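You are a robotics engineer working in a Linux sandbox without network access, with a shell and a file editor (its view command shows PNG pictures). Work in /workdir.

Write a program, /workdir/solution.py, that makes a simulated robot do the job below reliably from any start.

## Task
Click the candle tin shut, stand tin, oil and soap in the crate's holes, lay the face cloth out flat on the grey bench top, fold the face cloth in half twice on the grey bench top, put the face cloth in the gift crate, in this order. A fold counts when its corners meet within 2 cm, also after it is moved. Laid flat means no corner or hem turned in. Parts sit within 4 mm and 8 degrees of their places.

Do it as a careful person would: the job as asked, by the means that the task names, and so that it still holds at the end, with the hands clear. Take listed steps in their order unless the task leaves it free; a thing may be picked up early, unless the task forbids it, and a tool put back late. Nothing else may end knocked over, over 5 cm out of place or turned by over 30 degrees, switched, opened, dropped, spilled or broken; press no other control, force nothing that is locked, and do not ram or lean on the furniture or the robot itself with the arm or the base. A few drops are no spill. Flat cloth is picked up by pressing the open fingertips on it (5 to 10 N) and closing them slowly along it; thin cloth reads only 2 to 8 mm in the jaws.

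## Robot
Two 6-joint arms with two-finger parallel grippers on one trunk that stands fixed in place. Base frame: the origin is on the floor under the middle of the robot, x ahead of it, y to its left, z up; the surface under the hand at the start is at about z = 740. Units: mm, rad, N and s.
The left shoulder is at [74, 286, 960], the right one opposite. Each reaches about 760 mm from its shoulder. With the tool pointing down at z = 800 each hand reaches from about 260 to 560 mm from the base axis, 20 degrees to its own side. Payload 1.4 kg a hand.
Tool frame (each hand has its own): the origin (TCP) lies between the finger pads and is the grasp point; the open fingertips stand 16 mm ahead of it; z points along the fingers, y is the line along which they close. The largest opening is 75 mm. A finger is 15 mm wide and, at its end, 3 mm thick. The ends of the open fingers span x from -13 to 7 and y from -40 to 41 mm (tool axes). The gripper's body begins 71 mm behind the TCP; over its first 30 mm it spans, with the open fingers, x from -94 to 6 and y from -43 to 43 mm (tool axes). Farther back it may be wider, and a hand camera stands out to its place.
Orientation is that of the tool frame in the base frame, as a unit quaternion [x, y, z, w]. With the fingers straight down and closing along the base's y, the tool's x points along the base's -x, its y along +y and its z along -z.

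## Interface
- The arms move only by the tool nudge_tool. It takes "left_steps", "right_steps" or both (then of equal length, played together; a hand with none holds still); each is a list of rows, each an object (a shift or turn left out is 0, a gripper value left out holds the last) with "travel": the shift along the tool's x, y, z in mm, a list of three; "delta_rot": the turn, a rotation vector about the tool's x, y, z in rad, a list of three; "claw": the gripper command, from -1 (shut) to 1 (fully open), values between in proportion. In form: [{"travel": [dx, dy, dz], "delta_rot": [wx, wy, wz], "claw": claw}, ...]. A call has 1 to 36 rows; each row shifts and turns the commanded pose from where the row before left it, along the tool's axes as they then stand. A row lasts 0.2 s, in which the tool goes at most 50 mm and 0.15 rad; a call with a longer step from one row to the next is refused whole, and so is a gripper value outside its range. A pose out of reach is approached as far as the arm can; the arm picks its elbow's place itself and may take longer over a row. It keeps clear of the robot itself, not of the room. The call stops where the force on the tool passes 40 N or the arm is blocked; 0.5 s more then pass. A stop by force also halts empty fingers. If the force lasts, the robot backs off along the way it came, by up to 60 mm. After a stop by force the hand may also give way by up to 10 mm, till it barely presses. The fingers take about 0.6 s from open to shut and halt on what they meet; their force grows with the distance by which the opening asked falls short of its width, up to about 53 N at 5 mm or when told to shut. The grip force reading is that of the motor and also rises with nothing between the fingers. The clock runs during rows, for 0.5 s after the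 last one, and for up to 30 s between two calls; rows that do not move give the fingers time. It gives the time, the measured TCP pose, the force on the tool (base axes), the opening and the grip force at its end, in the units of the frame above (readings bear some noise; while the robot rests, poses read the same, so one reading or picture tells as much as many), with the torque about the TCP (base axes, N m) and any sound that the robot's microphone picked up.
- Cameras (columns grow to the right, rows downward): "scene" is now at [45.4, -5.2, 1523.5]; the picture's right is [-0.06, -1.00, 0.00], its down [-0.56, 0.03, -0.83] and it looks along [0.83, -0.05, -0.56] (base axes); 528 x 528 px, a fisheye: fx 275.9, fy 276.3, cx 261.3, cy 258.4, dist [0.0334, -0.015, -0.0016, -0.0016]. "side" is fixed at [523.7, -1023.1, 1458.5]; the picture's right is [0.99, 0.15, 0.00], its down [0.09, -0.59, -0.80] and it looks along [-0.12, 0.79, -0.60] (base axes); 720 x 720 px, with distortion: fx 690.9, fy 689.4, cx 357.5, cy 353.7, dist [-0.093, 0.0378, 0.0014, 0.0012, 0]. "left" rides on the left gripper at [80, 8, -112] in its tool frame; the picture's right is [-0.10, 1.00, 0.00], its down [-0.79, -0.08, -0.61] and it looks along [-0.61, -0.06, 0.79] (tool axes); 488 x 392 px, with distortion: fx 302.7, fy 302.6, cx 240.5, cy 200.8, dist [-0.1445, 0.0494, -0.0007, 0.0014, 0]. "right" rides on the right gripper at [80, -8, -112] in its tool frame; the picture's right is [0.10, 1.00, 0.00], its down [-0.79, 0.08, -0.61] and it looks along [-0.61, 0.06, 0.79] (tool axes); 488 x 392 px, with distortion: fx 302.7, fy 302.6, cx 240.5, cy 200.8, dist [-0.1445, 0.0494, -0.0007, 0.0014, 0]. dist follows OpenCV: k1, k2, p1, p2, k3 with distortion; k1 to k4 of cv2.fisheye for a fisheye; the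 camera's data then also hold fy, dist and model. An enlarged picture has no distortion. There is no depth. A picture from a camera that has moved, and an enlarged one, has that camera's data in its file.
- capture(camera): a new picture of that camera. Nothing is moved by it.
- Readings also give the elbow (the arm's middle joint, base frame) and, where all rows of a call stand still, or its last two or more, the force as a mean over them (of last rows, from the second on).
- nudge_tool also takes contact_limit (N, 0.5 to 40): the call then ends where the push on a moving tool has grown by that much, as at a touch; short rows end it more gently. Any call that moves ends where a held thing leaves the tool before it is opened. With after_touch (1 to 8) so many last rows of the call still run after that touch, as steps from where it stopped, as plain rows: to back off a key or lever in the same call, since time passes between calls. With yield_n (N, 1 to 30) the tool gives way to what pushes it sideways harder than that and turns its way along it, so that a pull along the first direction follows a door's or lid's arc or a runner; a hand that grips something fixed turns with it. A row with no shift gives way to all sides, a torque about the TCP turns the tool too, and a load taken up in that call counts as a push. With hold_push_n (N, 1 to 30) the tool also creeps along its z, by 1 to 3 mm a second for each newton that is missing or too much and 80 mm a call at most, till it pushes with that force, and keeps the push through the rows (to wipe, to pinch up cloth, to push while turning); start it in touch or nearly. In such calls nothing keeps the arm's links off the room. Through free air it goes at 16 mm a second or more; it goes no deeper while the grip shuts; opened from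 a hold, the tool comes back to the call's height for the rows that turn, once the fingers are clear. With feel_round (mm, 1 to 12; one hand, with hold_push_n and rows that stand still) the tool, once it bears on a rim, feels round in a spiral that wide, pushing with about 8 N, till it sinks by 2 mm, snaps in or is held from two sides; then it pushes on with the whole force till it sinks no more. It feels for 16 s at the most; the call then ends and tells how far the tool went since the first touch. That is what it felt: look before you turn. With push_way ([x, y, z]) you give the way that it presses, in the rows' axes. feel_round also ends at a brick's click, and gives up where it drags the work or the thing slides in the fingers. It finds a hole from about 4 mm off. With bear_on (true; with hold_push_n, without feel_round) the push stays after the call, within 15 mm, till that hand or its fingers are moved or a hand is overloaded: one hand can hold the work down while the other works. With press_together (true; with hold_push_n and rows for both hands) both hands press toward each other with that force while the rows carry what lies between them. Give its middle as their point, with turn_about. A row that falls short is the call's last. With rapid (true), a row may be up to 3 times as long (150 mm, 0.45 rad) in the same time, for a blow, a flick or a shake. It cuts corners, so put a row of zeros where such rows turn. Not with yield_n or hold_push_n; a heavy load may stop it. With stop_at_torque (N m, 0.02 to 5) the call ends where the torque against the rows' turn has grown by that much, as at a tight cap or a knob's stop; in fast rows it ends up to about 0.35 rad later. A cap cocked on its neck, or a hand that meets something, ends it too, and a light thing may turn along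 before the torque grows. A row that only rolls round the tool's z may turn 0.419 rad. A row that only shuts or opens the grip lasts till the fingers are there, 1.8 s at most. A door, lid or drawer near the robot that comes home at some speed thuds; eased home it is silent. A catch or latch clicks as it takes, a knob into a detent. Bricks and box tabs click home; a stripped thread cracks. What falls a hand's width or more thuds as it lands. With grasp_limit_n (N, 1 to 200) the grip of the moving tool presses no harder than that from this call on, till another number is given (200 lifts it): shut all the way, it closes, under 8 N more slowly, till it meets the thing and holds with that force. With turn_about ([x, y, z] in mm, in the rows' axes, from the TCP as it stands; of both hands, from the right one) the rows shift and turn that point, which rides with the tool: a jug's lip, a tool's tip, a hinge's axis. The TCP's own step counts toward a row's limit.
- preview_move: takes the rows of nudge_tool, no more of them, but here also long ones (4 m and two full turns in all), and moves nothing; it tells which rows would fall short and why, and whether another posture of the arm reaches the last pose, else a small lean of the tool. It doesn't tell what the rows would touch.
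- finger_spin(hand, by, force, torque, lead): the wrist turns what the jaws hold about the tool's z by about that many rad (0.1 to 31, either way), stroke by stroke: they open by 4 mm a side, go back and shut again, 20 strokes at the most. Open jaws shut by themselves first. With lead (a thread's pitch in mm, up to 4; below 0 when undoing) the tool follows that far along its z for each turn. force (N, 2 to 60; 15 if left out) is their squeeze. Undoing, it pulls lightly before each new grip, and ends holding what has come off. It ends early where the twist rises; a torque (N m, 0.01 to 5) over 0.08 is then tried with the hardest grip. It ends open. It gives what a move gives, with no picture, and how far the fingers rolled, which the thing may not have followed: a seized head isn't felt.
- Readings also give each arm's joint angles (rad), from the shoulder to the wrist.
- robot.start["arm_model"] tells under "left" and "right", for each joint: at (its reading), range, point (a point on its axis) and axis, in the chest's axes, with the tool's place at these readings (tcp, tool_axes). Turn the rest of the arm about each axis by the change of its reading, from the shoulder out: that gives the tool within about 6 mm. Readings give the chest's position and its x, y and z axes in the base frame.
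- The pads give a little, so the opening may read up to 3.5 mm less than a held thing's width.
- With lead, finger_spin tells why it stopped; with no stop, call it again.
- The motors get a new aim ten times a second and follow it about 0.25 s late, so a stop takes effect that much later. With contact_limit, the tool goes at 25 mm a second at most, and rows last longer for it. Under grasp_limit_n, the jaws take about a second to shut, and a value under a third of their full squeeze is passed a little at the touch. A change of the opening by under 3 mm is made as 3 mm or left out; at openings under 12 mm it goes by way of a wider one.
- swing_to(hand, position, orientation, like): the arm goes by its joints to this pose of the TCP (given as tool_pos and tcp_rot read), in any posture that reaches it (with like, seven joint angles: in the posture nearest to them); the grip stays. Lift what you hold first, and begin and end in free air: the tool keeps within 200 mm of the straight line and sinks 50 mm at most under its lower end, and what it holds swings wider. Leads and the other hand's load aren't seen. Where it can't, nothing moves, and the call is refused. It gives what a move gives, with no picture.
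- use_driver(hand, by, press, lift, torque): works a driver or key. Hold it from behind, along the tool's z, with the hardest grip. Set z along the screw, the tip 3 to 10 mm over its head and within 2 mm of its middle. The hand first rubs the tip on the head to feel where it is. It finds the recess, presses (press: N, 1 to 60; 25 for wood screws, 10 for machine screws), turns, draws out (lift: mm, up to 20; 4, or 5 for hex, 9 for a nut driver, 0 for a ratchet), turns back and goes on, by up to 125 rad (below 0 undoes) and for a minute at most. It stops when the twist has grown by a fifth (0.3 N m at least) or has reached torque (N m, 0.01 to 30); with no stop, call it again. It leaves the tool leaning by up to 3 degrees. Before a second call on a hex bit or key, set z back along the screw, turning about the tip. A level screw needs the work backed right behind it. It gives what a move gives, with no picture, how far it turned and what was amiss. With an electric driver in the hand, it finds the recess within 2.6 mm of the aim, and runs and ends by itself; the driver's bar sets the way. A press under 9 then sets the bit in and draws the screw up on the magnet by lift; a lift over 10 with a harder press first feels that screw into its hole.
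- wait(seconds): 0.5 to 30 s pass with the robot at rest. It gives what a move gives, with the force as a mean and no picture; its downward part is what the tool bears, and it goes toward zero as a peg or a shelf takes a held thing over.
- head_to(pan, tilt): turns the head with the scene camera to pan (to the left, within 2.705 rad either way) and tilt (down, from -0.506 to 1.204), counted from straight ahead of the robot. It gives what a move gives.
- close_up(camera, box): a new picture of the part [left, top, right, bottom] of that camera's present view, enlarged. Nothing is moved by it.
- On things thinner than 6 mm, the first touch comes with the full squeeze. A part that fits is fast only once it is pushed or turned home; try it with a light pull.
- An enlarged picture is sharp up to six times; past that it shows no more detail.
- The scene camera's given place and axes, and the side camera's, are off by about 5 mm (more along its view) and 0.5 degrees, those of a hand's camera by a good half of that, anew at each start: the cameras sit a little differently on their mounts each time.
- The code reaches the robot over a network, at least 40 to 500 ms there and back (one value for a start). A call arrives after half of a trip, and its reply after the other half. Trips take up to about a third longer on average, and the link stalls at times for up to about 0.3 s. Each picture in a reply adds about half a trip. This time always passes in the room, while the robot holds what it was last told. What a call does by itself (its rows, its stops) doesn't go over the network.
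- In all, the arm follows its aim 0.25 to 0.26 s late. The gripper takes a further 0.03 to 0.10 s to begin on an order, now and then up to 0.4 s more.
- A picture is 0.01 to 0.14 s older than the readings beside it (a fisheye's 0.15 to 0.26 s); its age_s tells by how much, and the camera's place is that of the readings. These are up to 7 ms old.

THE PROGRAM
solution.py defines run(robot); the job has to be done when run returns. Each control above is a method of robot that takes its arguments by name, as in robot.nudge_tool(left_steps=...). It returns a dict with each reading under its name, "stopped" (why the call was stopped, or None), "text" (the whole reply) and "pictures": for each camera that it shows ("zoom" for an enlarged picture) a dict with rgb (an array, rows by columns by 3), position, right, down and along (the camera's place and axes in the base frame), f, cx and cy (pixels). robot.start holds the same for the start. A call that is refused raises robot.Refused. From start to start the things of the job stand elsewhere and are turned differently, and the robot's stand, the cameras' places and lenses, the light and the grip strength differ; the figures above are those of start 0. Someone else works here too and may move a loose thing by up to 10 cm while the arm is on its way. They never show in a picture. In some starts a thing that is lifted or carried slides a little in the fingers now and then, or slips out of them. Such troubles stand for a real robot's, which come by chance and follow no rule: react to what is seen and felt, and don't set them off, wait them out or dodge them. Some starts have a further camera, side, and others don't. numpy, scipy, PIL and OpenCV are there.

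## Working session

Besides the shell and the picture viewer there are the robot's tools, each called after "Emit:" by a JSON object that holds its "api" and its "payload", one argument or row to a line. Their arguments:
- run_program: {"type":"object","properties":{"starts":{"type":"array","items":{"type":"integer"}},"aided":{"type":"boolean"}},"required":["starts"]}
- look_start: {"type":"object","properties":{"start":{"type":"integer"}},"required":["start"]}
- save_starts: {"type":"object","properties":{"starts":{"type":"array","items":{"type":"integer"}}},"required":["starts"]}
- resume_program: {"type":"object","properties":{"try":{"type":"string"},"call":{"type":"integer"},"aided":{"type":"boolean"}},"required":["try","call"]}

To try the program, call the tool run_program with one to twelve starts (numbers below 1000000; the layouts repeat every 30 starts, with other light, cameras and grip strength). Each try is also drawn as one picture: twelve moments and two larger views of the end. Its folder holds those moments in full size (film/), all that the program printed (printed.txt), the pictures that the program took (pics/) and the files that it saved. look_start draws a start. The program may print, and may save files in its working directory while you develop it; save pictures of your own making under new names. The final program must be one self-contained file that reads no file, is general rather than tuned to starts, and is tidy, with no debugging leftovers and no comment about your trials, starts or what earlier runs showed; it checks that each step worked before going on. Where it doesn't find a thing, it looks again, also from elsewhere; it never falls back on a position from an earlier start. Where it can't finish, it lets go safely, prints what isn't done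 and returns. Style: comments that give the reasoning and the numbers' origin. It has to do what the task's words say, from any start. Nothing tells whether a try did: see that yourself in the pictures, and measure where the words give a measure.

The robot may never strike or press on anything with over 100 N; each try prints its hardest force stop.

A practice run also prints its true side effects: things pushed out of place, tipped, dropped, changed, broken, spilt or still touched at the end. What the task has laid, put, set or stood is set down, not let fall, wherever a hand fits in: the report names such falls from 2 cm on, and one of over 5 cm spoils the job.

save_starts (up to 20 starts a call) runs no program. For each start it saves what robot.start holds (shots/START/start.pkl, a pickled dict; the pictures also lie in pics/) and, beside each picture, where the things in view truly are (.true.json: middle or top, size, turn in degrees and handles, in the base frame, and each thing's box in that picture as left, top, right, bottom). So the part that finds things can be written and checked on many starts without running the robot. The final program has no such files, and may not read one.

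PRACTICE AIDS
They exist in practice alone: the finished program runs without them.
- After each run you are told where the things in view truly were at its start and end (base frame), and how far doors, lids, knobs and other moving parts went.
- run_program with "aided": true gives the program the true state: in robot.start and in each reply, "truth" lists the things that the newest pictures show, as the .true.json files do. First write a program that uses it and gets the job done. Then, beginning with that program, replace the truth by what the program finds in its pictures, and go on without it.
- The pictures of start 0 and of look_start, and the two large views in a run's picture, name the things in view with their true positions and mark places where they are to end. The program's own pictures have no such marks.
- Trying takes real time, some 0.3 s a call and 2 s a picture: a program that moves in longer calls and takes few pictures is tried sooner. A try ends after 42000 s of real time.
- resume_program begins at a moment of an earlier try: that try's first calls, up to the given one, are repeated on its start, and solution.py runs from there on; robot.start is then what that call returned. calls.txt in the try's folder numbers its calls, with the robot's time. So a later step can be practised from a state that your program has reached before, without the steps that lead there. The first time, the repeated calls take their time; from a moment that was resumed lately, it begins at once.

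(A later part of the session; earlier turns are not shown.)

```bash
cd /workdir && cat src/40_survey.py src/45_finding.py
```

```text
# ------------------------------------------------- the room and calibration
HEAD_PAN, HEAD_TILT = -0.15, 1.0    # the fisheye then takes in all that the arms can reach
FINGER_APEX = np.array([[5.0, -39.0, 15.5], [5.0, 39.0, 15.5]])     # of the open hand, as its camera sees it
# How far off things may be, from the task's figures: joints (the wrist's most), an arm's foot,
# a hand camera's mount, the head camera's mount.
ARM_SPREAD = np.r_[np.radians([1, 1, 1, 3, 3, 3]), 7, 7, 7, 3, 3, 3, np.radians([0.3, 0.3, 0.3])]
HEAD_SPREAD = np.r_[7, 7, 10, np.radians([0.6, 0.6, 0.6])]
ARM_PLAY = np.r_[0.7, 0.7, 0.7, np.radians([0.12, 0.12, 0.12])]     # what no constant error explains
LEVEL = np.array([15, 15, 0, 0, 0, 0.1])        # how a thing that stands on the bench may be off
ANYHOW = np.array([25, 25, 25, 0.08, 0.08, 0.1])


def find_bench(view):
    """The rectangle of the bench's size that holds the most of the grey found ahead of the robot."""
    ahead = np.array([450.0, 0.0])
    strength, grid = plan_view(view, view.tones[1], ahead, 900, 8.0)
    light = plan_view(view, view.tones[2], ahead, 900, 8.0)[0] + 1e-3
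    light /= np.median(light[(norm(grid[..., :2] - ahead) < 220) & (strength < 0.15)])
    grey = np.exp(-0.5 * (np.log(light) / 0.25) ** 2 - 0.5 * (strength / 0.12) ** 2)
    T, _ = best_rectangle(grey - 0.3 * (light > 1.5), grid, BENCH)
    return fit_edges(view, BENCH_TOP, T, LEVEL, OWN_BODY, window=3).T


def wood_evidence(view, margin):
    return 1.0 * (view.mask("wood") & view.over_bench(margin)) - view.mask("grey")


def find_crate(rig, spread=LEVEL, near=None):
    """The crate's pose by the head camera. Of its two ways round, the holes fit only one; if its
    last pose is given as `near`, it has not turned right round since."""
    view = rig.overview()
    scores, grid = plan_view(view, wood_evidence(view, 25), rig.bench[:3, 3], 600, 6.0, TABLE + 25)
    T, score = best_rectangle(scores, grid, (CRATE.X, CRATE.Y))
    view = rig.close_view(T[:3, 3], 210)
    ways = [T @ pose(0 * UP, turn(2, way)) for way in (0, np.pi)]
    fits = [fit_edges(view, CRATE, way, spread, rig.things(but=[CRATE]), wood_evidence(view, 40), 8)
            for way in ways if near is None or way[:3, 0] @ near[:3, 0] > 0]
    fit = max(fits, key=lambda fit: fit.share)
    if score < 0.2 or fit.share < 0.4:
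        raise Trouble("the crate is not to be seen")
    return fit, view


def fingertip_rays(view, arm):
    """The directions, in the camera's frame, of the dark fingers' ends; zero where one isn't clear."""
    light = cv2.GaussianBlur(view.rgb.mean(2), (0, 0), 0.6)
    rays = np.zeros((2, 3))
    for k, guess in enumerate(view.pixels(apply(arm.T, FINGER_APEX))):
        grid = guess + np.stack(np.meshgrid(np.arange(-20, 20, 0.25), np.arange(-18, 34, 0.25)), -1)
        patch = view.sample(light, grid)
        dark, behind = np.percentile(patch[-40:], 8), np.percentile(patch[:24], 10)
        found, labels = blobs(patch < dark + 0.5 * (min(behind, 3 * dark) - dark))
        rows, columns = np.nonzero(labels == found[0][2]) if found else (np.zeros(1), None)
        if behind > dark + 25 and rows.min() > 8 and rows.max() == len(patch) - 1:
            top = rows <= rows.min() + 4
            if np.ptp(columns[top]) < 32:
                rays[k] = view.rays(grid[rows.min(), int(columns[top].mean())]) @ view.T[:3, :3]
    return rays


def viewpoints(rig, arm, count):
    """Hand poses, as unlike each other as may be, from which the crate shows above the fingers."""
    rng, crate, n = np.random.default_rng(1), rig.places[CRATE], 6000
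    base = arm_base(arm.side)
    way = np.clip(bearing(crate[:3, 3] - base), -0.9, 0.9) + rng.uniform(-0.9, 0.9, n)
    tcp = at_height(base[:2] + rng.uniform(220, 600, (n, 1)) * heading(way), TABLE + rng.uniform(135, 380, n))
    T = pose(tcp, tool(bearing(crate[:3, 3] - tcp) + rng.uniform(-0.6, 0.6, n),
                       rng.uniform(-0.2, 0.8, n), rng.uniform(-0.4, 0.4, n)))
    corners = apply(inv(T @ arm.mount) @ crate, CRATE.hulls[0])
    across, down = corners[..., 0] / corners[..., 2], corners[..., 1] / corners[..., 2]
    shown = ((abs(across) < 0.75) & (down > -0.62) & (down < -0.12)).mean(1)
    T = T[(arm.slack(T) > 0.15) & (shown >= 0.75)]
    T = T[rig.room(arm, T) > 45]
    # Seen from low down, the crate's edges run together: keep the steeper half of the views.
    steep = unit((T @ arm.mount)[:, :3, 3] - crate[:3, 3])[:, 2]
    T = T[np.argsort(-steep)[:len(T) // 2]]
    if len(T) < count:
        return []
    q, chosen = arm.joints(T) * (1.5, 1, 1, 1, 1, 1), [0]
    while len(chosen) < count:
        chosen.append(np.argmax(norm(q[:, None] - q[chosen]).min(1)))
    return sorted(T[chosen], key=lambda A: -arm.side * bearing(A[:3, 3] - base))


def sight_of(view, fit, play):
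    """The crate's middle in the camera's frame, and the matrix that weighs a miss of it. To the
    fit's doubt (widened, as its points err alike) comes the play of the camera's own pose."""
    seen = inv(view.T) @ fit.T @ pose(CRATE.middle)
    shakes = slightness(inv(seen) @ slight(np.diag(play)) @ seen)
    return seen, np.linalg.cholesky(inv(20 * fit.covariance + shakes.T @ shakes)).T


def adjust(rig, head_sight, sights):
    """Finds the errors of both arms and of the head camera with which all sights of the crate
    agree. A hand's sight also holds the TCP as read and the fingertips' rays."""
    def misses(camera, seen, weight, crate):
        return (weight @ slightness(inv(camera @ seen) @ crate @ pose(CRATE.middle))[..., None]).ravel()

    def residuals(x):
        crate = rig.places[CRATE] @ slight(np.r_[x[:2], 0, 0, 0, x[2] / 100])
        out = [misses(camera_pose(rig.head_picture) @ slight(x[3:9] * HEAD_SPREAD), *head_sight, crate)]
        for arm, errors in zip(rig.arms, x[9:].reshape(2, -1) * ARM_SPREAD):
            if sights[arm]:
                reads, rays, seen, weights = map(np.array, zip(*sights[arm]))
                mount = arm.given_mount @ slight(errors[9:])
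                out.append(misses(arm.true(reads, errors) @ mount, seen, weights, crate))
                out.append(((unit(apply(inv(mount), FINGER_APEX)) - rays) / 0.004)[norm(rays) > 0].ravel())
        out = np.concatenate(out)
        return np.r_[out / (1 + (out / 4) ** 2) ** 0.25, x[3:]]       # a false sight counts for less

    x = np.r_[0, 0, 0, rig.head_error / HEAD_SPREAD, np.ravel([arm.errors / ARM_SPREAD for arm in rig.arms])]
    result = least_squares(residuals, x, method="lm", ftol=1e-5)
    x = result.x
    log("adjust: cost", result.cost, "of", len(result.fun))  #D
    DEBUG["fun"] = result.fun  #D
    rig.places[CRATE] = rig.places[CRATE] @ slight(np.r_[x[:2], 0, 0, 0, x[2] / 100])
    rig.head_error = x[3:9] * HEAD_SPREAD
    for arm, errors in zip(rig.arms, x[9:].reshape(2, -1) * ARM_SPREAD):
        arm.errors = errors
    return 2 * result.cost / len(result.fun)


def turned_onto_crate(view, T, reach):
    """The crate's pose as an uncalibrated camera sees it. Most of what is off is the wrist's
    angle, so the shift in the picture is put down to a turn about the camera."""
    middle = apply(T, CRATE.middle)
    shift, _ = slide(view, wood_evidence(view, 80), CRATE.bodies(T), reach)
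    swing = rotmat(np.cross(unit(middle - view.eye), view.rays(view.pixels(middle) + shift)))
    return pose(view.eye + swing @ (T[:3, 3] - view.eye), swing @ T[:3, :3])


def calibrate(rig):
    """The hands are truly some mm and degrees from where they read, so each looks at the crate
    from several poses, as the head camera does, and the errors are worked out from that."""
    fit, view = find_crate(rig, ANYHOW)
    head_sight, sights = sight_of(view, fit, ARM_PLAY / 5), {arm: [] for arm in rig.arms}
    rig.places[CRATE] = standing(fit.T[:2, 3], yaw_of(fit.T))
    misfit = adjust(rig, head_sight, sights)
    for arm in rig.arms:
        for goal in viewpoints(rig, arm, 5):
            rig.travel({arm: goal}, WIDE_OPEN)
            view = rig.hand_view(arm)
            rays = fingertip_rays(view, arm)
            T = turned_onto_crate(view, rig.places[CRATE], 25 if sights[arm] else 70)
            view = rig.hand_view(arm, view.box(apply(T, CRATE.middle), 210))
            fit = fit_edges(view, CRATE, T, ANYHOW, rig.things(but=[CRATE]), wood_evidence(view, 80), 13)
            log("sight", arm.name, fmt(arm.T), "crate", fmt(fit.T), fit.share, norm(rays))  #D
            if fit.share > 0.55:
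                sights[arm].append((arm.read, rays) + sight_of(view, fit, ARM_PLAY))
                misfit = adjust(rig, head_sight, sights)
        rig.park(arm)
    DEBUG["sights"] = (head_sight, [sights[a] for a in rig.arms], rig.head_picture, [a.given_mount for a in rig.arms])  #D
    if misfit > 3 or min(map(len, sights.values())) < 3:
        raise Trouble("the hands' sights of the crate do not agree")


def survey(rig):
    for arm in rig.arms:
        T = arm.rest
        rig.note(rig.robot.swing_to(hand=arm.name, position=T[:3, 3].tolist(),
                                    orientation=Rotation.from_matrix(T[:3, :3]).as_quat().tolist(),
                                    like=np.insert(arm.joints(T), 2, 0.0).tolist()))
    rig.note(rig.robot.head_to(pan=HEAD_PAN, tilt=HEAD_TILT))
    rig.note(rig.robot.wait(seconds=0.5))       # the fisheye's picture is up to 0.26 s old
    rig.bench = find_bench(rig.overview())
    calibrate(rig)
    rig.bench = find_bench(rig.overview())


# ------------------------------------------------- finding the small things
LYING = pose(0 * UP, turn(1, np.pi / 2))
TURNED = np.array([15, 15, 0, 0, 0, 0.3])       # how a cube of unknown turn may be off
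PLACED = np.array([4, 4, 3, 0.015, 0.015, 0.03])        # how a known thing may be off for a hand's camera


def evidence_for(rig, view, thing):
    """+1 where a pixel has the thing's colour, -1 on the bare bench, 0 where it tells nothing."""
    found, per_mm = view.mask(thing.colour), view.focal[0] / (view.eye[2] - TABLE)
    if thing.colour == "copper":        # the crate's wood and the floor are of much the same colour
        crate = grown(view.silhouette(CRATE.bodies(rig.places[CRATE])), 2)
        found = np.where(crate, view.mask("dark copper"), found & view.over_bench(8))
    if thing in (OPEN_TIN, TIN, OIL):   # wax, labels and the bottle's cap
        trim = view.mask("cream") & view.over_bench(0) | view.mask("black") & (thing is OIL)
        found = found | (trim & grown(found, 25 * per_mm))
    others = [body for other, T in rig.places.items() if other is not thing and other.colour == thing.colour
              for body in other.bodies(T)]
    return 1.0 * (found & view.over_bench(60) & ~view.silhouette(others)) - view.mask("grey")


def postures(thing, xy, tipped=False):
    """The ways in which a thing may rest with its middle over xy."""
    if tipped:
        return [standing(xy, yaw, TABLE + thing.radius) @ LYING @ pose(-thing.middle) for yaw in np.arange(16) * np.pi / 8]
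    return [standing(xy, yaw) for yaw in ((0, 0.52, -0.52) if thing.square else (0,))]


def locate(rig, view, thing, guesses, reach):
    """The fit of a thing that rests within `reach` mm of one of the guesses, or None."""
    evidence = evidence_for(rig, view, thing)
    T, score = max((slide_onto(view, evidence, thing, T, reach) for T in guesses), key=lambda found: found[1])
    if score < 0.5:
        log("locate", thing.name, fmt(T), "score", score)  #D
        return None
    spread = (0, 15, 15, 0.3, 0, 0) if lean_of(T) > 0.6 else TURNED if thing.square else LEVEL
    fit = fit_edges(view, thing, T, spread, rig.things(but=[thing]), evidence, 8)
    log("locate", thing.name, fmt(fit.T), "score", score, "share", fit.share)  #D
    merit = (fit.share + score) / 2
    return fit._replace(share=merit) if fit.share > 0.3 and merit > 0.55 else None


def sightings(rig, view, thing):
    """The middles of the largest patches of a thing's colour that are no other thing's."""
    found, _ = blobs(cv2.morphologyEx(np.uint8(evidence_for(rig, view, thing) > 0), cv2.MORPH_OPEN, np.ones((2, 2))))
    spots = [(area, view.on_level(centre, TABLE + thing.height / 2)) for area, centre, _ in found[:4]]
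    return [spot for area, spot in spots if area > 0.5 * (thing.radius * view.scale(spot)) ** 2]


def identify(rig, view, zoom, wanted):
    """Looks closely, by `zoom`, at each patch of the wanted things' colours and notes what it is.
    A thing counts as tipped over only if that fits clearly better."""
    for thing in wanted:
        for spot in [] if thing in rig.places else sightings(rig, view, thing):
            kinds = [kind for kind in wanted if kind.colour == thing.colour and kind not in rig.places]
            if not kinds or distance(spot, rig.things(but=[CRATE])) < 10:
                continue
            close = zoom(spot, 85)
            fits = []
            for kind, tipped in product(kinds, (False, True)):
                if not tipped or kind in (TIN, OIL) and max([0] + [merit for merit, _, _ in fits]) < 0.75:
                    fit = locate(rig, close, kind, postures(kind, spot, tipped), 35)
                    fits += [(fit.share - 0.1 * tipped, kind, fit.T)] if fit else []
            if fits:
                _, kind, T = max(fits, key=lambda found: found[0])
                rig.places[kind] = T


def lookouts(rig, points):
    """Yields hands and poses from which the most of the points not yet seen show above the fingers."""
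    rng, n, choices = np.random.default_rng(3), 1500, []
    for arm in rig.arms:
        way = rng.uniform(-1.2, 1.2, n)
        tcp = at_height(arm_base(arm.side)[:2] + rng.uniform(180, 520, (n, 1)) * heading(way), TABLE + rng.uniform(150, 280, n))
        T = pose(tcp, tool(way + rng.uniform(-1.9, 1.9, n), rng.uniform(-0.3, 0.3, n)))
        T = T[arm.slack(T) > 0.15]
        T = T[rig.room(arm, T, WIDE_OPEN, rig.other(arm).rest) > 35]
        local = apply(inv(T @ arm.mount), points)
        across, down = local[..., 0] / local[..., 2], local[..., 1] / local[..., 2]
        choices += zip([arm] * len(T), T, (abs(across) < 0.65) & (down > -0.52) & (down < 0) & (local[..., 2] > 0))
    unseen = np.ones(len(points), bool)
    for _ in range(6):
        arm, T, seen = max(choices, key=lambda choice: (choice[2] & unseen).sum())
        if (seen & unseen).any():
            unseen &= ~seen
            yield arm, T


def still_there(rig, view, thing):
    """Whether a thing is where it was; one that the view doesn't show is taken to be."""
    T = rig.places[thing]
    corners = np.vstack(thing.bodies(T))
    if view.hidden(corners[::5], OWN_BODY + rig.things(but=[thing, CRATE])).mean() > 0.3:
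        return True
    found, score = slide_onto(view, evidence_for(rig, view, thing), thing, T, 12)
    return score > 0.3 and norm((found - T)[:3, 3]) < 10


def track_crate(rig):
    """Notes where the crate now stands; what stands in its holes goes with it."""
    old = rig.places[CRATE]
    seated = [thing for thing in (TIN, OIL, SOAP) if is_seated(rig, thing)]
    kept = {thing: inv(old) @ rig.places.pop(thing) for thing in seated}
    try:
        view = rig.close_view(old[:3, 3], 230)
        evidence, contents = wood_evidence(view, 40), [s for thing, T in kept.items() for s in thing.solids(old @ T)]
        fit = fit_edges(view, CRATE, old, LEVEL, rig.things(but=[CRATE]) + contents + rig.cloth, evidence, 8)
        if fit.share < 0.6:
            fit = find_crate(rig, near=old)[0]
        rig.places[CRATE] = standing(fit.T[:2, 3], yaw_of(fit.T))
        log("crate", fmt(fit.T), fit.share, "moved", (fit.T - old)[:2, 3])  #D
    finally:
        rig.places.update({thing: rig.places[CRATE] @ T for thing, T in kept.items()})


def seat_of(rig, thing):
    return rig.places[CRATE] @ pose(at_height(HOLES[thing.name], CRATE.FLOOR))


def is_seated(rig, thing):
    return thing.name in HOLES and thing in rig.places and norm((rig.places[thing] - seat_of(rig, thing))[:3, 3]) < 0.5


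def look_round(rig, wanted):
    """Brings the places of the crate and of the wanted things up to date, since someone may have
    moved them. What the head cannot see, the hands look for. Gives the things that are not found."""
    rig.park()
    rig.note(rig.robot.wait(seconds=0.5))
    track_crate(rig)
    view = rig.overview()
    rig.cloth = Outline(view).solids()
    for thing in wanted:
        if thing in rig.places and not is_seated(rig, thing) and not still_there(rig, view, thing):
            del rig.places[thing]
    identify(rig, view, rig.close_view, wanted)
    if set(wanted) - set(rig.places):
        grid = np.stack(np.meshgrid(*[np.arange(30 - half, half - 20, 40) for half in BENCH]), -1).reshape(-1, 2)
        points = apply(rig.bench, at_height(grid, 5))
        points = points[np.min([norm(points - arm_base(side)) for side in (1, -1)], 0) < 780]
        sight = points + np.linspace(0.03, 0.3, 20)[:, None, None] * (view.eye - points)
        behind = distance(sight, OWN_BODY + rig.things() + rig.cloth).min(0) < 30
        for arm, T in lookouts(rig, points[behind]):
            rig.travel({arm: T, rig.other(arm): rig.other(arm).rest}, WIDE_OPEN)
            identify(rig, rig.hand_view(arm), lambda spot, half: rig.hand_close_view(arm, spot, half), wanted)
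            if not set(wanted) - set(rig.places):
                break
    return [thing for thing in wanted if thing not in rig.places]
```

```bash
cd /workdir && cat src/50_placing.py src/52_crate.py
```

```text
# -------------------------------------------------- moving the small things
# How high on each thing the fingertips reach. On the tin and the bottle they stay above the
# crate's rim when these stand in their holes, and on the soap above the block.
GRIP_HEIGHT = {LID: 2.5, OPEN_TIN: 20.0, TIN: 38.0, OIL: 36.0, SOAP: 20.5}
TILTS = np.array([0, 0.15, 0.3, 0.42, 0.54, 0.65, 0.75, 0.84, 0.92, 1.0])
SQUEEZE = 35.0                      # holds against a 25 N push, as the pads grip well
IN_HAND = np.array([3, 3, 3, 0.06, 0.06, 0.06])     # how a thing may shift in the fingers

# The arm, its TCP's pose in the thing's frame as it takes it and as it sets it down, and the target.
Transfer = namedtuple("Transfer", "arm take give target cost")


def grips_on(thing, askew=False):
    """TCP poses in a thing's frame, by tilt and azimuth, with the lowest part of the fingertips on
    its axis. A cube that is taken askew turns its faces to the jaws as they shut."""
    azimuths = np.arange(4) * np.pi / 2 if thing.square and not askew else np.arange(24) * np.pi / 12
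    R = tool(azimuths, TILTS[:, None])
    edge = np.minimum(TILTS / 0.7, 0.7)[:, None, None]
    return pose(UP * (GRIP_HEIGHT[thing] + 6 * (1 - edge) * abs(R[..., 2:, 0])) - FINGERTIP * R[..., 2] - 6 * edge * R[..., 0], R)


def backed(T, by, up=0.0):
    """A hand's pose drawn back along its fingers, and raised."""
    return shifted(T, up * UP - by * T[..., :3, 2])


def hovering(T, thing):
    """The pose from which a hand looks at a thing before it takes it at T."""
    return backed(T, thing.height - GRIP_HEIGHT[thing] + 32, 12)


def grip_costs(rig, arm, T, opening, but):
    """What it costs to have a hand at the poses T, and a little above and behind; infinite where
    the arm doesn't reach or touches something."""
    slack = np.minimum(arm.slack(T), np.minimum(arm.slack(backed(T, 0, 35)), arm.slack(backed(T, 55, 25))))
    cost, within = np.full(slack.shape, np.inf), slack > 0.04
    if within.any():
        hand, T = hand_spheres(arm.side, opening), T[within]
        solids = rig.things(but) + rig.cloth + [rig.wall()]
        room = np.min([rig.room(arm, T, opening, rig.other(arm).rest, solids),
                       gap(moved_spheres(backed(T, 30, 8), hand), solids),
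                       gap(moved_spheres(T, hand[hand[:, 2] < -20]), rig.furniture()) - 2], 0)
        cost[within] = np.where(room > 1.5, np.maximum(10 - room, 0) / 20 + 1.5 * np.maximum(0.3 - slack[within], 0), np.inf)
    return cost


def plan_transfer(rig, thing, targets, costs=(0.0,), start=None, askew=False):
    """The cheapest Transfer of a thing, from its place or from `start`, to one of the targets, or
    None. An upright hand is the stiffest, so tilt costs."""
    takes, gives, plans = grips_on(thing, askew), grips_on(thing), []
    start, width = rig.places[thing] if start is None else start, 2 * thing.radius
    for arm in rig.arms:
        taking = grip_costs(rig, arm, start @ takes, min(width * (1 + 0.35 * askew) + 14, WIDE_OPEN), [thing])
        taking += np.where(abs((start @ takes)[..., 2, 1]) < 0.1, 0, np.inf)        # the jaws stay level
        if askew:
            taking += np.array([0, 0.1, 0.4, np.inf, 0.4, 0.1] * 4)
        for target, extra in zip(targets, costs) if np.isfinite(taking.min()) else ():
            giving = grip_costs(rig, arm, target @ gives, width + 7, [thing] + [OPEN_TIN] * (thing is LID))
            total = TILTS + taking.min(1) + giving.min(1) + extra
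            k = np.argmin(total)
            plans.append(Transfer(arm, takes[k, np.argmin(taking[k])], gives[k, np.argmin(giving[k])], target, total[k]))
    return min([plan for plan in plans if np.isfinite(plan.cost)], key=lambda plan: plan.cost, default=None)


def plan_move(rig, thing, towards, avoid=()):
    """A Transfer of a thing to a free spot of the bench, in the head's sight and near a point."""
    grid = np.stack(np.meshgrid(*[np.arange(50 - half, half - 45, 25) for half in BENCH]), -1).reshape(-1, 2)
    spots = apply(rig.bench, at_height(grid, 10))
    room = distance(spots, rig.things(but=[thing]) + rig.cloth + list(avoid)) - thing.radius
    costs = norm(spots[:, :2] - towards[:2]) / 300 + np.maximum(60 - room, 0) / 50
    costs += np.maximum(np.min([norm((spots - arm_base(side))[:, :2]) for side in (1, -1)], 0) - 450, 0) / 150
    best = [k for k in np.argsort(costs) if room[k] > 22 and distance(spots[k] + 120 * UP, OWN_BODY) > 90][:60:6]
    targets = [standing(spots[k], bearing(spots[k] - arm_base(np.sign(spots[k, 1]) or 1))) for k in best]
    return plan_transfer(rig, thing, targets, costs[best]) or thing.square and plan_transfer(
        rig, thing, targets, costs[best], askew=True) or None


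def settle(rig, arm, T, **options):
    """Goes to a pose, and then takes out what the soft joints have left."""
    return rig.move({arm: T}, 20, **options) or norm((T - arm.T)[:3, 3]) > 0.4 and rig.move({arm: T})


def take(rig, thing, plan):
    """Looks at a thing from just above, grips it and lifts it."""
    arm, width, known = plan.arm, 2 * thing.radius, rig.places[thing]
    opening = min(width * (1.35 if thing.square else 1) + 16, WIDE_OPEN)
    rig.travel({arm: hovering(known @ plan.take, thing), rig.other(arm): rig.other(arm).rest}, WIDE_OPEN)
    fit = locate(rig, rig.hand_close_view(arm, apply(known, thing.middle), 75), thing, [known], 20)
    if fit is None or norm((fit.T - known)[:3, 3]) > 15:
        del rig.places[thing]
        raise Trouble(f"the {thing.name} is not where it was")
    rig.places[thing] = T = fit.T if thing.square or lean_of(known) > 0.6 else pose(fit.T[:3, 3], known[:3, :3])
    rig.move({arm: backed(T @ plan.take, thing.height - GRIP_HEIGHT[thing] + 8, 3)}, 20, opening)
    if settle(rig, arm, T @ plan.take, contact_limit=8):
        rig.move({arm: hovering(T @ plan.take, thing)}, 20)
        raise Trouble(f"the fingers met something on their way to the {thing.name}")
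    rig.still([arm], [-1, None], grasp_limit_n=SQUEEZE)
    log("gripped", thing.name, arm.opening, "off", (inv(arm.T) @ T @ plan.take)[:3, 3], arm.force)  #D
    if abs(arm.opening + 1.5 - width) > 4:
        release(rig, arm, thing)
        raise Trouble(f"the {thing.name} is not squarely in the fingers")
    # The jaws centre it, and its own turn no longer matters: it counts as held the way it is to be set down.
    arm.held, arm.grip = thing, inv(arm.T) @ rig.places.pop(thing) @ plan.take @ inv(plan.give)
    arm.grip[1, 3] = 0.0
    arm.grip[:3, :3] = plan.give[:3, :3].T
    rig.move({arm: [backed(arm.T, 0, 10), backed(arm.T, 15, 35)]}, 15)


def release(rig, arm, thing):
    """Opens the fingers just clear of a thing and draws them back."""
    arm.held = None
    rig.still([arm], [claw_for(max(arm.opening + 1.5, 2 * thing.radius) + 7), None], grasp_limit_n=200)
    rig.move({arm: [backed(arm.T, 12, 8), hovering(arm.T, thing)]}, 15)


def check_hold(rig, arm):
    """Measures how the thing sits in the fingers, where it may have slid."""
    thing = arm.held
    if arm.opening < 2 * thing.radius - 6:
        raise Trouble(f"the {thing.name} slipped out of the fingers")
    view = rig.hand_close_view(arm, apply(arm.T @ arm.grip, thing.middle), 62)
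    fit = fit_edges(view, thing, arm.T @ arm.grip, IN_HAND * (1, 1, 1, 1, 1, thing.square), (), None, 5)
    if fit.share < 0.45:
        fit = fit_edges(view, thing, arm.T @ arm.grip, 3 * IN_HAND * (1, 1, 1, 1, 1, thing.square), (),
                        evidence_for(rig, view, thing), 20)
    log("hold", thing.name, fit.share, "shift", (fit.T - arm.T @ arm.grip)[:3, 3], "lean", np.degrees(lean_of(fit.T)), np.sqrt(np.diag(fit.covariance))[:3])  #D
    if fit.share > 0.35:
        arm.grip = inv(arm.T) @ fit.T


def sight_seat(rig, arm, base):
    """Measures the crate or the open tin, with the held thing just above it."""
    known = rig.places[base]
    spot = seat_of(rig, arm.held)[:3, 3] if base is CRATE else apply(known, base.middle)
    view = rig.hand_close_view(arm, spot, 110 if base is CRATE else 60)
    view.screens += arm.held.bodies(arm.T @ arm.grip)
    fit = fit_edges(view, base, known, PLACED, rig.things(but=[base]), None, 8)
    log("seat", base.name, fit.share, "shift", apply(fit.T @ inv(known), spot) - spot, np.degrees([yaw_of(fit.T) - yaw_of(known), lean_of(fit.T)]))  #D
    if fit.share < 0.45:
        raise Trouble(f"the {base.name} is not where it was")
    return fit.T @ inv(known)


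def lower(rig, arm, target, start):
    """Lowers the held thing from `start` mm above its target till it bears. Gives how far above
    the target it then is."""
    T = target @ inv(arm.grip)
    settle(rig, arm, backed(T, 0, start))
    rig.move({arm: backed(T, 0, -8)}, 3, contact_limit=5)
    log("lowered", arm.held.name, (arm.T - T)[:3, 3], arm.force, rig.reply["text"][-200:].replace("\n", " ") if "click" in rig.reply["text"] else "")  #D
    return (arm.T - T)[2, 3]


def set_down(rig, arm, target):
    """Stands the held thing on the bench and lets go."""
    thing = arm.held
    rig.travel({arm: backed(target @ inv(arm.grip), 10, 30)})
    check_hold(rig, arm)
    lower(rig, arm, target, 8)
    rig.places[thing] = standing((arm.T @ arm.grip)[:2, 3], yaw_of(arm.T @ arm.grip))
    release(rig, arm, thing)


def give_up_hold(rig, arm, back):
    """After trouble: puts what the hand still holds back at the place that it came from."""
    if arm.held and arm.opening > 2 * arm.held.radius - 6:
        rig.move({arm: backed(arm.T, 10, 25)}, 12)
        set_down(rig, arm, back)
    elif arm.held:
        arm.held = None
        rig.still([arm], [1, None], grasp_limit_n=200)


def carry_to(rig, thing, plan, deliver):
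    """Takes a thing and has `deliver` set it down; it is put back if that fails."""
    back = standing(rig.places[thing][:2, 3], yaw_of(rig.places[thing] @ plan.take @ inv(plan.give)))
    log("transfer", thing.name, plan.arm.name, fmt(rig.places[thing] @ plan.take), "->", fmt(plan.target @ plan.give), plan.cost)  #D
    try:
        take(rig, thing, plan)
        deliver(rig, plan.arm, plan.target)
    finally:
        give_up_hold(rig, plan.arm, back)


def move_thing(rig, thing, towards, avoid=()):
    plan = plan_move(rig, thing, towards, avoid)
    if plan is None:
        raise NoWay(f"no hand can move the {thing.name}")
    carry_to(rig, thing, plan, set_down)


def aim_at_seat(rig, arm, base, target, depth):
    """Brings the held thing over a seat that it is to enter by `depth`, and measures both in the
    same hand's pictures, so that the arm's errors drop out. Gives the target as seen."""
    rig.travel({arm: backed(target @ inv(arm.grip), 45, depth + 10)})
    check_hold(rig, arm)
    return sight_seat(rig, arm, base) @ target


def insert(rig, arm, target):
    """Stands the held thing in its hole. On the rim, it feels round for the hole."""
    thing, depth = arm.held, CRATE.BLOCK_TOP - CRATE.FLOOR
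    seen = aim_at_seat(rig, arm, CRATE, target, depth)
    rig.move({arm: backed(seen @ inv(arm.grip), 8, depth + 14)}, 20)
    above = lower(rig, arm, seen, depth + 4)
    for feel in (dict(), dict(feel_round=4), dict(feel_round=7)):
        if above > 4:
            reply = rig.still([arm], [None] * 6, hold_push_n=9, push_way=downward([arm]), **feel)
            above = ((arm.T @ arm.grip) - seen)[2, 3]
            log("pushed", feel, ((arm.T @ arm.grip) - seen)[:3, 3], reply["text"][-260:].replace("\n", " "))  #D
    if above > 4:
        raise Trouble(f"the {thing.name} did not go into its hole")
    release(rig, arm, thing)
    view = rig.hand_close_view(arm, apply(seen, thing.middle), 62)
    fit = fit_edges(view, thing, seen, PLACED, rig.things(), None, 5)
    log("seated", thing.name, fit.share, (fit.T - seen)[:3, 3], np.degrees(lean_of(fit.T)))  #D
    if fit.share > 0.35 and norm((fit.T - seen)[:3, 3]) < 7:
        rig.places[thing] = target
    else:
        raise Trouble(f"the {thing.name} is not seen standing in its hole")


def click_shut(rig, arm, target):
    """Sets the held lid on the tin and presses, harder and harder, till it clicks."""
    seen = aim_at_seat(rig, arm, OPEN_TIN, target, OPEN_TIN.height - LID_SEAT)
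    rig.move({arm: backed(seen @ inv(arm.grip), 8, 24)}, 20)
    above = lower(rig, arm, seen, 14)
    clicked = "click" in rig.reply["text"]
    for push in (dict(hold_push_n=8, feel_round=4),) * int(above > 7) + tuple(dict(hold_push_n=n) for n in (12, 20, 30)):
        if not clicked:
            reply = rig.still([arm], [None] * 12, push_way=downward([arm]), **push)
            clicked = "click" in reply["text"]
            log("pushed", push, ((arm.T @ arm.grip) - seen)[:3, 3], arm.force, {k: v for k, v in reply.items() if k not in ("text", "pictures", "truth") and not k.startswith(("left", "right", "chest", "head"))})  #D
    if not clicked:
        raise Trouble("the lid did not click")
    rig.move({arm: seen @ inv(arm.grip)}, 5)
    del rig.places[OPEN_TIN]
    rig.places[TIN] = standing((arm.T @ arm.grip)[:2, 3])
    release(rig, arm, LID)


# ------------------------------------------------------- sliding the crate
# Where the crate's holes or bay are out of reach, or it stands where the cloth is to be folded, a
# hand pinches its wall and slides it over the bench. At the end it is slid back.
WALL_OPENING = 19.0

Drag = namedtuple("Drag", "arm grip path blocking cost")


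def wall_grips():
    """TCP poses in the crate's frame with the jaws across a wall and the fingertips above the block."""
    x, y = CRATE.X - CRATE.WALL / 2, CRATE.Y - CRATE.WALL / 2
    spots = [((along * x, side * y), 0.0) for side in (1, -1) for along in (-0.8, -0.4, 0, 0.35, 0.78)]
    spots += [((side * x, along * y), np.pi / 2) for side in (1, -1) for along in (-0.72, -0.35, 0, 0.35, 0.72)]
    grips = [(at_height(xy, CRATE.BLOCK_TOP + 3), tool(line + way, tilt))
             for xy, line in spots for way in (0, np.pi) for tilt in (0, 0.3, 0.55, 0.75, 0.9)]
    return np.array([pose(tips - FINGERTIP * R[:, 2] + 6 * abs(R[2, 0]) * UP, R) for tips, R in grips])


def swept(path):
    return [solid(T, (-CRATE.X, CRATE.X), (-CRATE.Y, CRATE.Y), (-10, 100)) for T in path]


def overhang(rig, crates):
    """How far the crate, at each of these poses, stands out beyond the bench's edges."""
    return (abs(apply(inv(rig.bench) @ crates, CRATE.hulls[0][:4])[..., :2]) - BENCH).max((-1, -2))


def cloth_points(rig):
    return np.array([at_height((x, y) + turn(2, yaw)[:2, :2] @ p, TABLE + 10) for x, y, yaw, a, b, *_ in rig.cloth
                     for p in along_loop(rectangle(a, b, 0)[:, :2], 25)[0]]).reshape(-1, 3)


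def plan_drag(rig, goals, costs):
    """The cheapest straight slide of the crate to one of the goals, or None. Loose things that it
    would meet cost extra, as they have to be moved first; cloth on the bench must not be met."""
    crate, grips = rig.places[CRATE], wall_grips()
    loose = [thing for thing in rig.places if thing is not CRATE and not is_seated(rig, thing)]
    cloth = cloth_points(rig)
    cloth = cloth[:0] if len(cloth) and distance(cloth.mean(0), swept([crate])) < 0 else cloth
    costs = costs + norm((goals - crate)[:, :3, 3]) / 500 + abs(wrap(yaw_of(goals) - yaw_of(crate))) / 2
    costs = np.where(overhang(rig, goals) < max(overhang(rig, crate), -12) + 2, costs, np.inf)
    # A grip near the line through the crate's middle has the least twist to bear.
    tilts = np.arcsin(norm(grips[:, :2, 2]))
    choices = {}
    for arm in rig.arms:
        within = np.nonzero(np.minimum(arm.slack(crate @ grips), arm.slack(backed(crate @ grips, 25, 30))) > 0.04)[0]
        room = rig.room(arm, crate @ grips[within], WALL_OPENING, rig.other(arm).rest,
                        rig.things() + rig.cloth + [rig.wall()]) if len(within) else np.zeros(0)
        choices[arm] = within[room > 1.5]
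    best = Drag(None, None, None, None, np.inf)
    for goal, cost in sorted(zip(goals, costs), key=lambda pair: pair[1])[:400]:
        if cost >= best.cost:
            break
        path = np.concatenate([crate[None], between(crate, goal, int(rows_needed(crate, goal, 30)) + 2)])

        def met(points, radius):
            return distance(points, swept(path[1:])) < np.minimum(distance(points, swept(path[:1])) - 2, radius + 25)

        blocking = [thing for thing in loose if met(apply(rig.places[thing], thing.middle), 1.3 * thing.radius)]
        for arm, ks in choices.items() if not met(cloth, 0).any() else ():
            lever = abs(cross2(grips[ks, :2, 3], unit((inv(crate) @ goal)[:2, 3])))
            slack = arm.slack(path[:, None] @ grips[ks]).min(0)
            total = cost + 0.8 * len(blocking) + 0.5 * tilts[ks] + lever / 300 + np.where(slack > 0.04, 0, np.inf)
            solids = rig.things(but=[thing for thing in rig.places if thing not in loose or thing in blocking])
            for k in np.argsort(total)[:4]:
                if total[k] < best.cost and rig.room(arm, path @ grips[ks[k]], WALL_OPENING, rig.other(arm).rest,
                                                     solids + [rig.wall()]).min() > 8:
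                    best = Drag(arm, grips[ks[k]], path, blocking, total[k])
    return best if best.arm else None


def nearby_crates(rig):
    """Poses that the crate might be slid to."""
    rng, crate, n = np.random.default_rng(4), rig.places[CRATE], 8000
    size = rng.uniform(0.15, 1, n)
    return pose(crate[:3, 3] + at_height(rng.normal(0, 190, (n, 2)) * size[:, None], 0),
                turn(2, yaw_of(crate) + rng.uniform(-1.3, 1.3, n) * size))


def slide_crate(rig, goals, costs):
    """Slides the crate to the best of the goals; if a loose thing is in the way, moves that instead."""
    drag = plan_drag(rig, goals, costs)
    if drag is None:
        raise NoWay("the crate cannot be slid to a better place")
    if drag.blocking:
        return move_thing(rig, drag.blocking[0], rig.places[drag.blocking[0]][:3, 3], swept(drag.path))
    arm, crate = drag.arm, rig.places[CRATE]
    log("drag", arm.name, fmt(crate @ drag.grip), fmt(crate), "->", fmt(drag.path[-1]), drag.cost)  #D
    T = crate @ drag.grip
    rig.travel({arm: backed(T, 25, 30), rig.other(arm): rig.other(arm).rest}, WALL_OPENING)
    view = rig.hand_view(arm)
    if fit_edges(view, CRATE, crate, PLACED, rig.things(but=[CRATE]) + rig.cloth, None, 4).share < 0.35:
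        raise Trouble("the crate is not where it was")
    rig.crate_home = crate if rig.crate_home is None else rig.crate_home
    seated = [thing for thing in (TIN, OIL, SOAP) if is_seated(rig, thing)]
    try:
        rig.move({arm: backed(T, 8, 14)}, 20)
        if settle(rig, arm, T, contact_limit=8):
            raise Trouble("the fingers met something at the crate's wall")
        rig.still([arm], [-1, None], grasp_limit_n=200)
        log("wall", arm.opening, arm.force)  #D
        if not 1.5 < arm.opening < CRATE.WALL + 3:
            raise Trouble("the crate's wall is not in the fingers")
        hold = inv(crate) @ arm.T
        rig.move({arm: drag.path[1:] @ hold}, 16)
        rig.move({arm: drag.path[-1] @ hold}, 16)
        log("dragged", arm.opening, arm.force, fmt(arm.T @ inv(hold)))  #D
        rig.places[CRATE] = standing((arm.T @ inv(hold))[:2, 3], yaw_of(arm.T @ inv(hold)))
        rig.places.update({thing: seat_of(rig, thing) for thing in seated})
    finally:
        rig.still([arm], [claw_for(WALL_OPENING), None])
        rig.move({arm: [backed(arm.T, 8, 18), backed(arm.T, 25, 35)]}, 15)


def beyond_reach(crates, points, reach):
    """By how much points of the crate, at each of its poses, are farther than `reach` from both arms."""
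    spots = apply(crates, at_height(points, 0))[..., :2]
    return np.maximum(np.min([norm(spots - arm_base(side)[:2]) for side in (1, -1)], 0) - reach, 0).sum(-1)


def restore_crate(rig):
    """Slides the crate back, if it has been moved, to well within the 5 cm and 30 degrees allowed."""
    for _ in range(5):
        look_round(rig, [])
        home, crate = rig.crate_home, rig.places[CRATE]
        if home is None or norm((crate - home)[:3, 3]) < 25 and abs(wrap(yaw_of(crate) - yaw_of(home))) < 0.25:
            return
        goals = np.concatenate([between(crate, home, 30)[15:], nearby_crates(rig)])
        try:
            slide_crate(rig, goals, norm((goals - home)[:, :3, 3]) / 25 + 4 * abs(wrap(yaw_of(goals) - yaw_of(home))))
        except Trouble as trouble:
            log("trouble", trouble)  #D
            continue
    raise Trouble("the crate is not back in its place")
```

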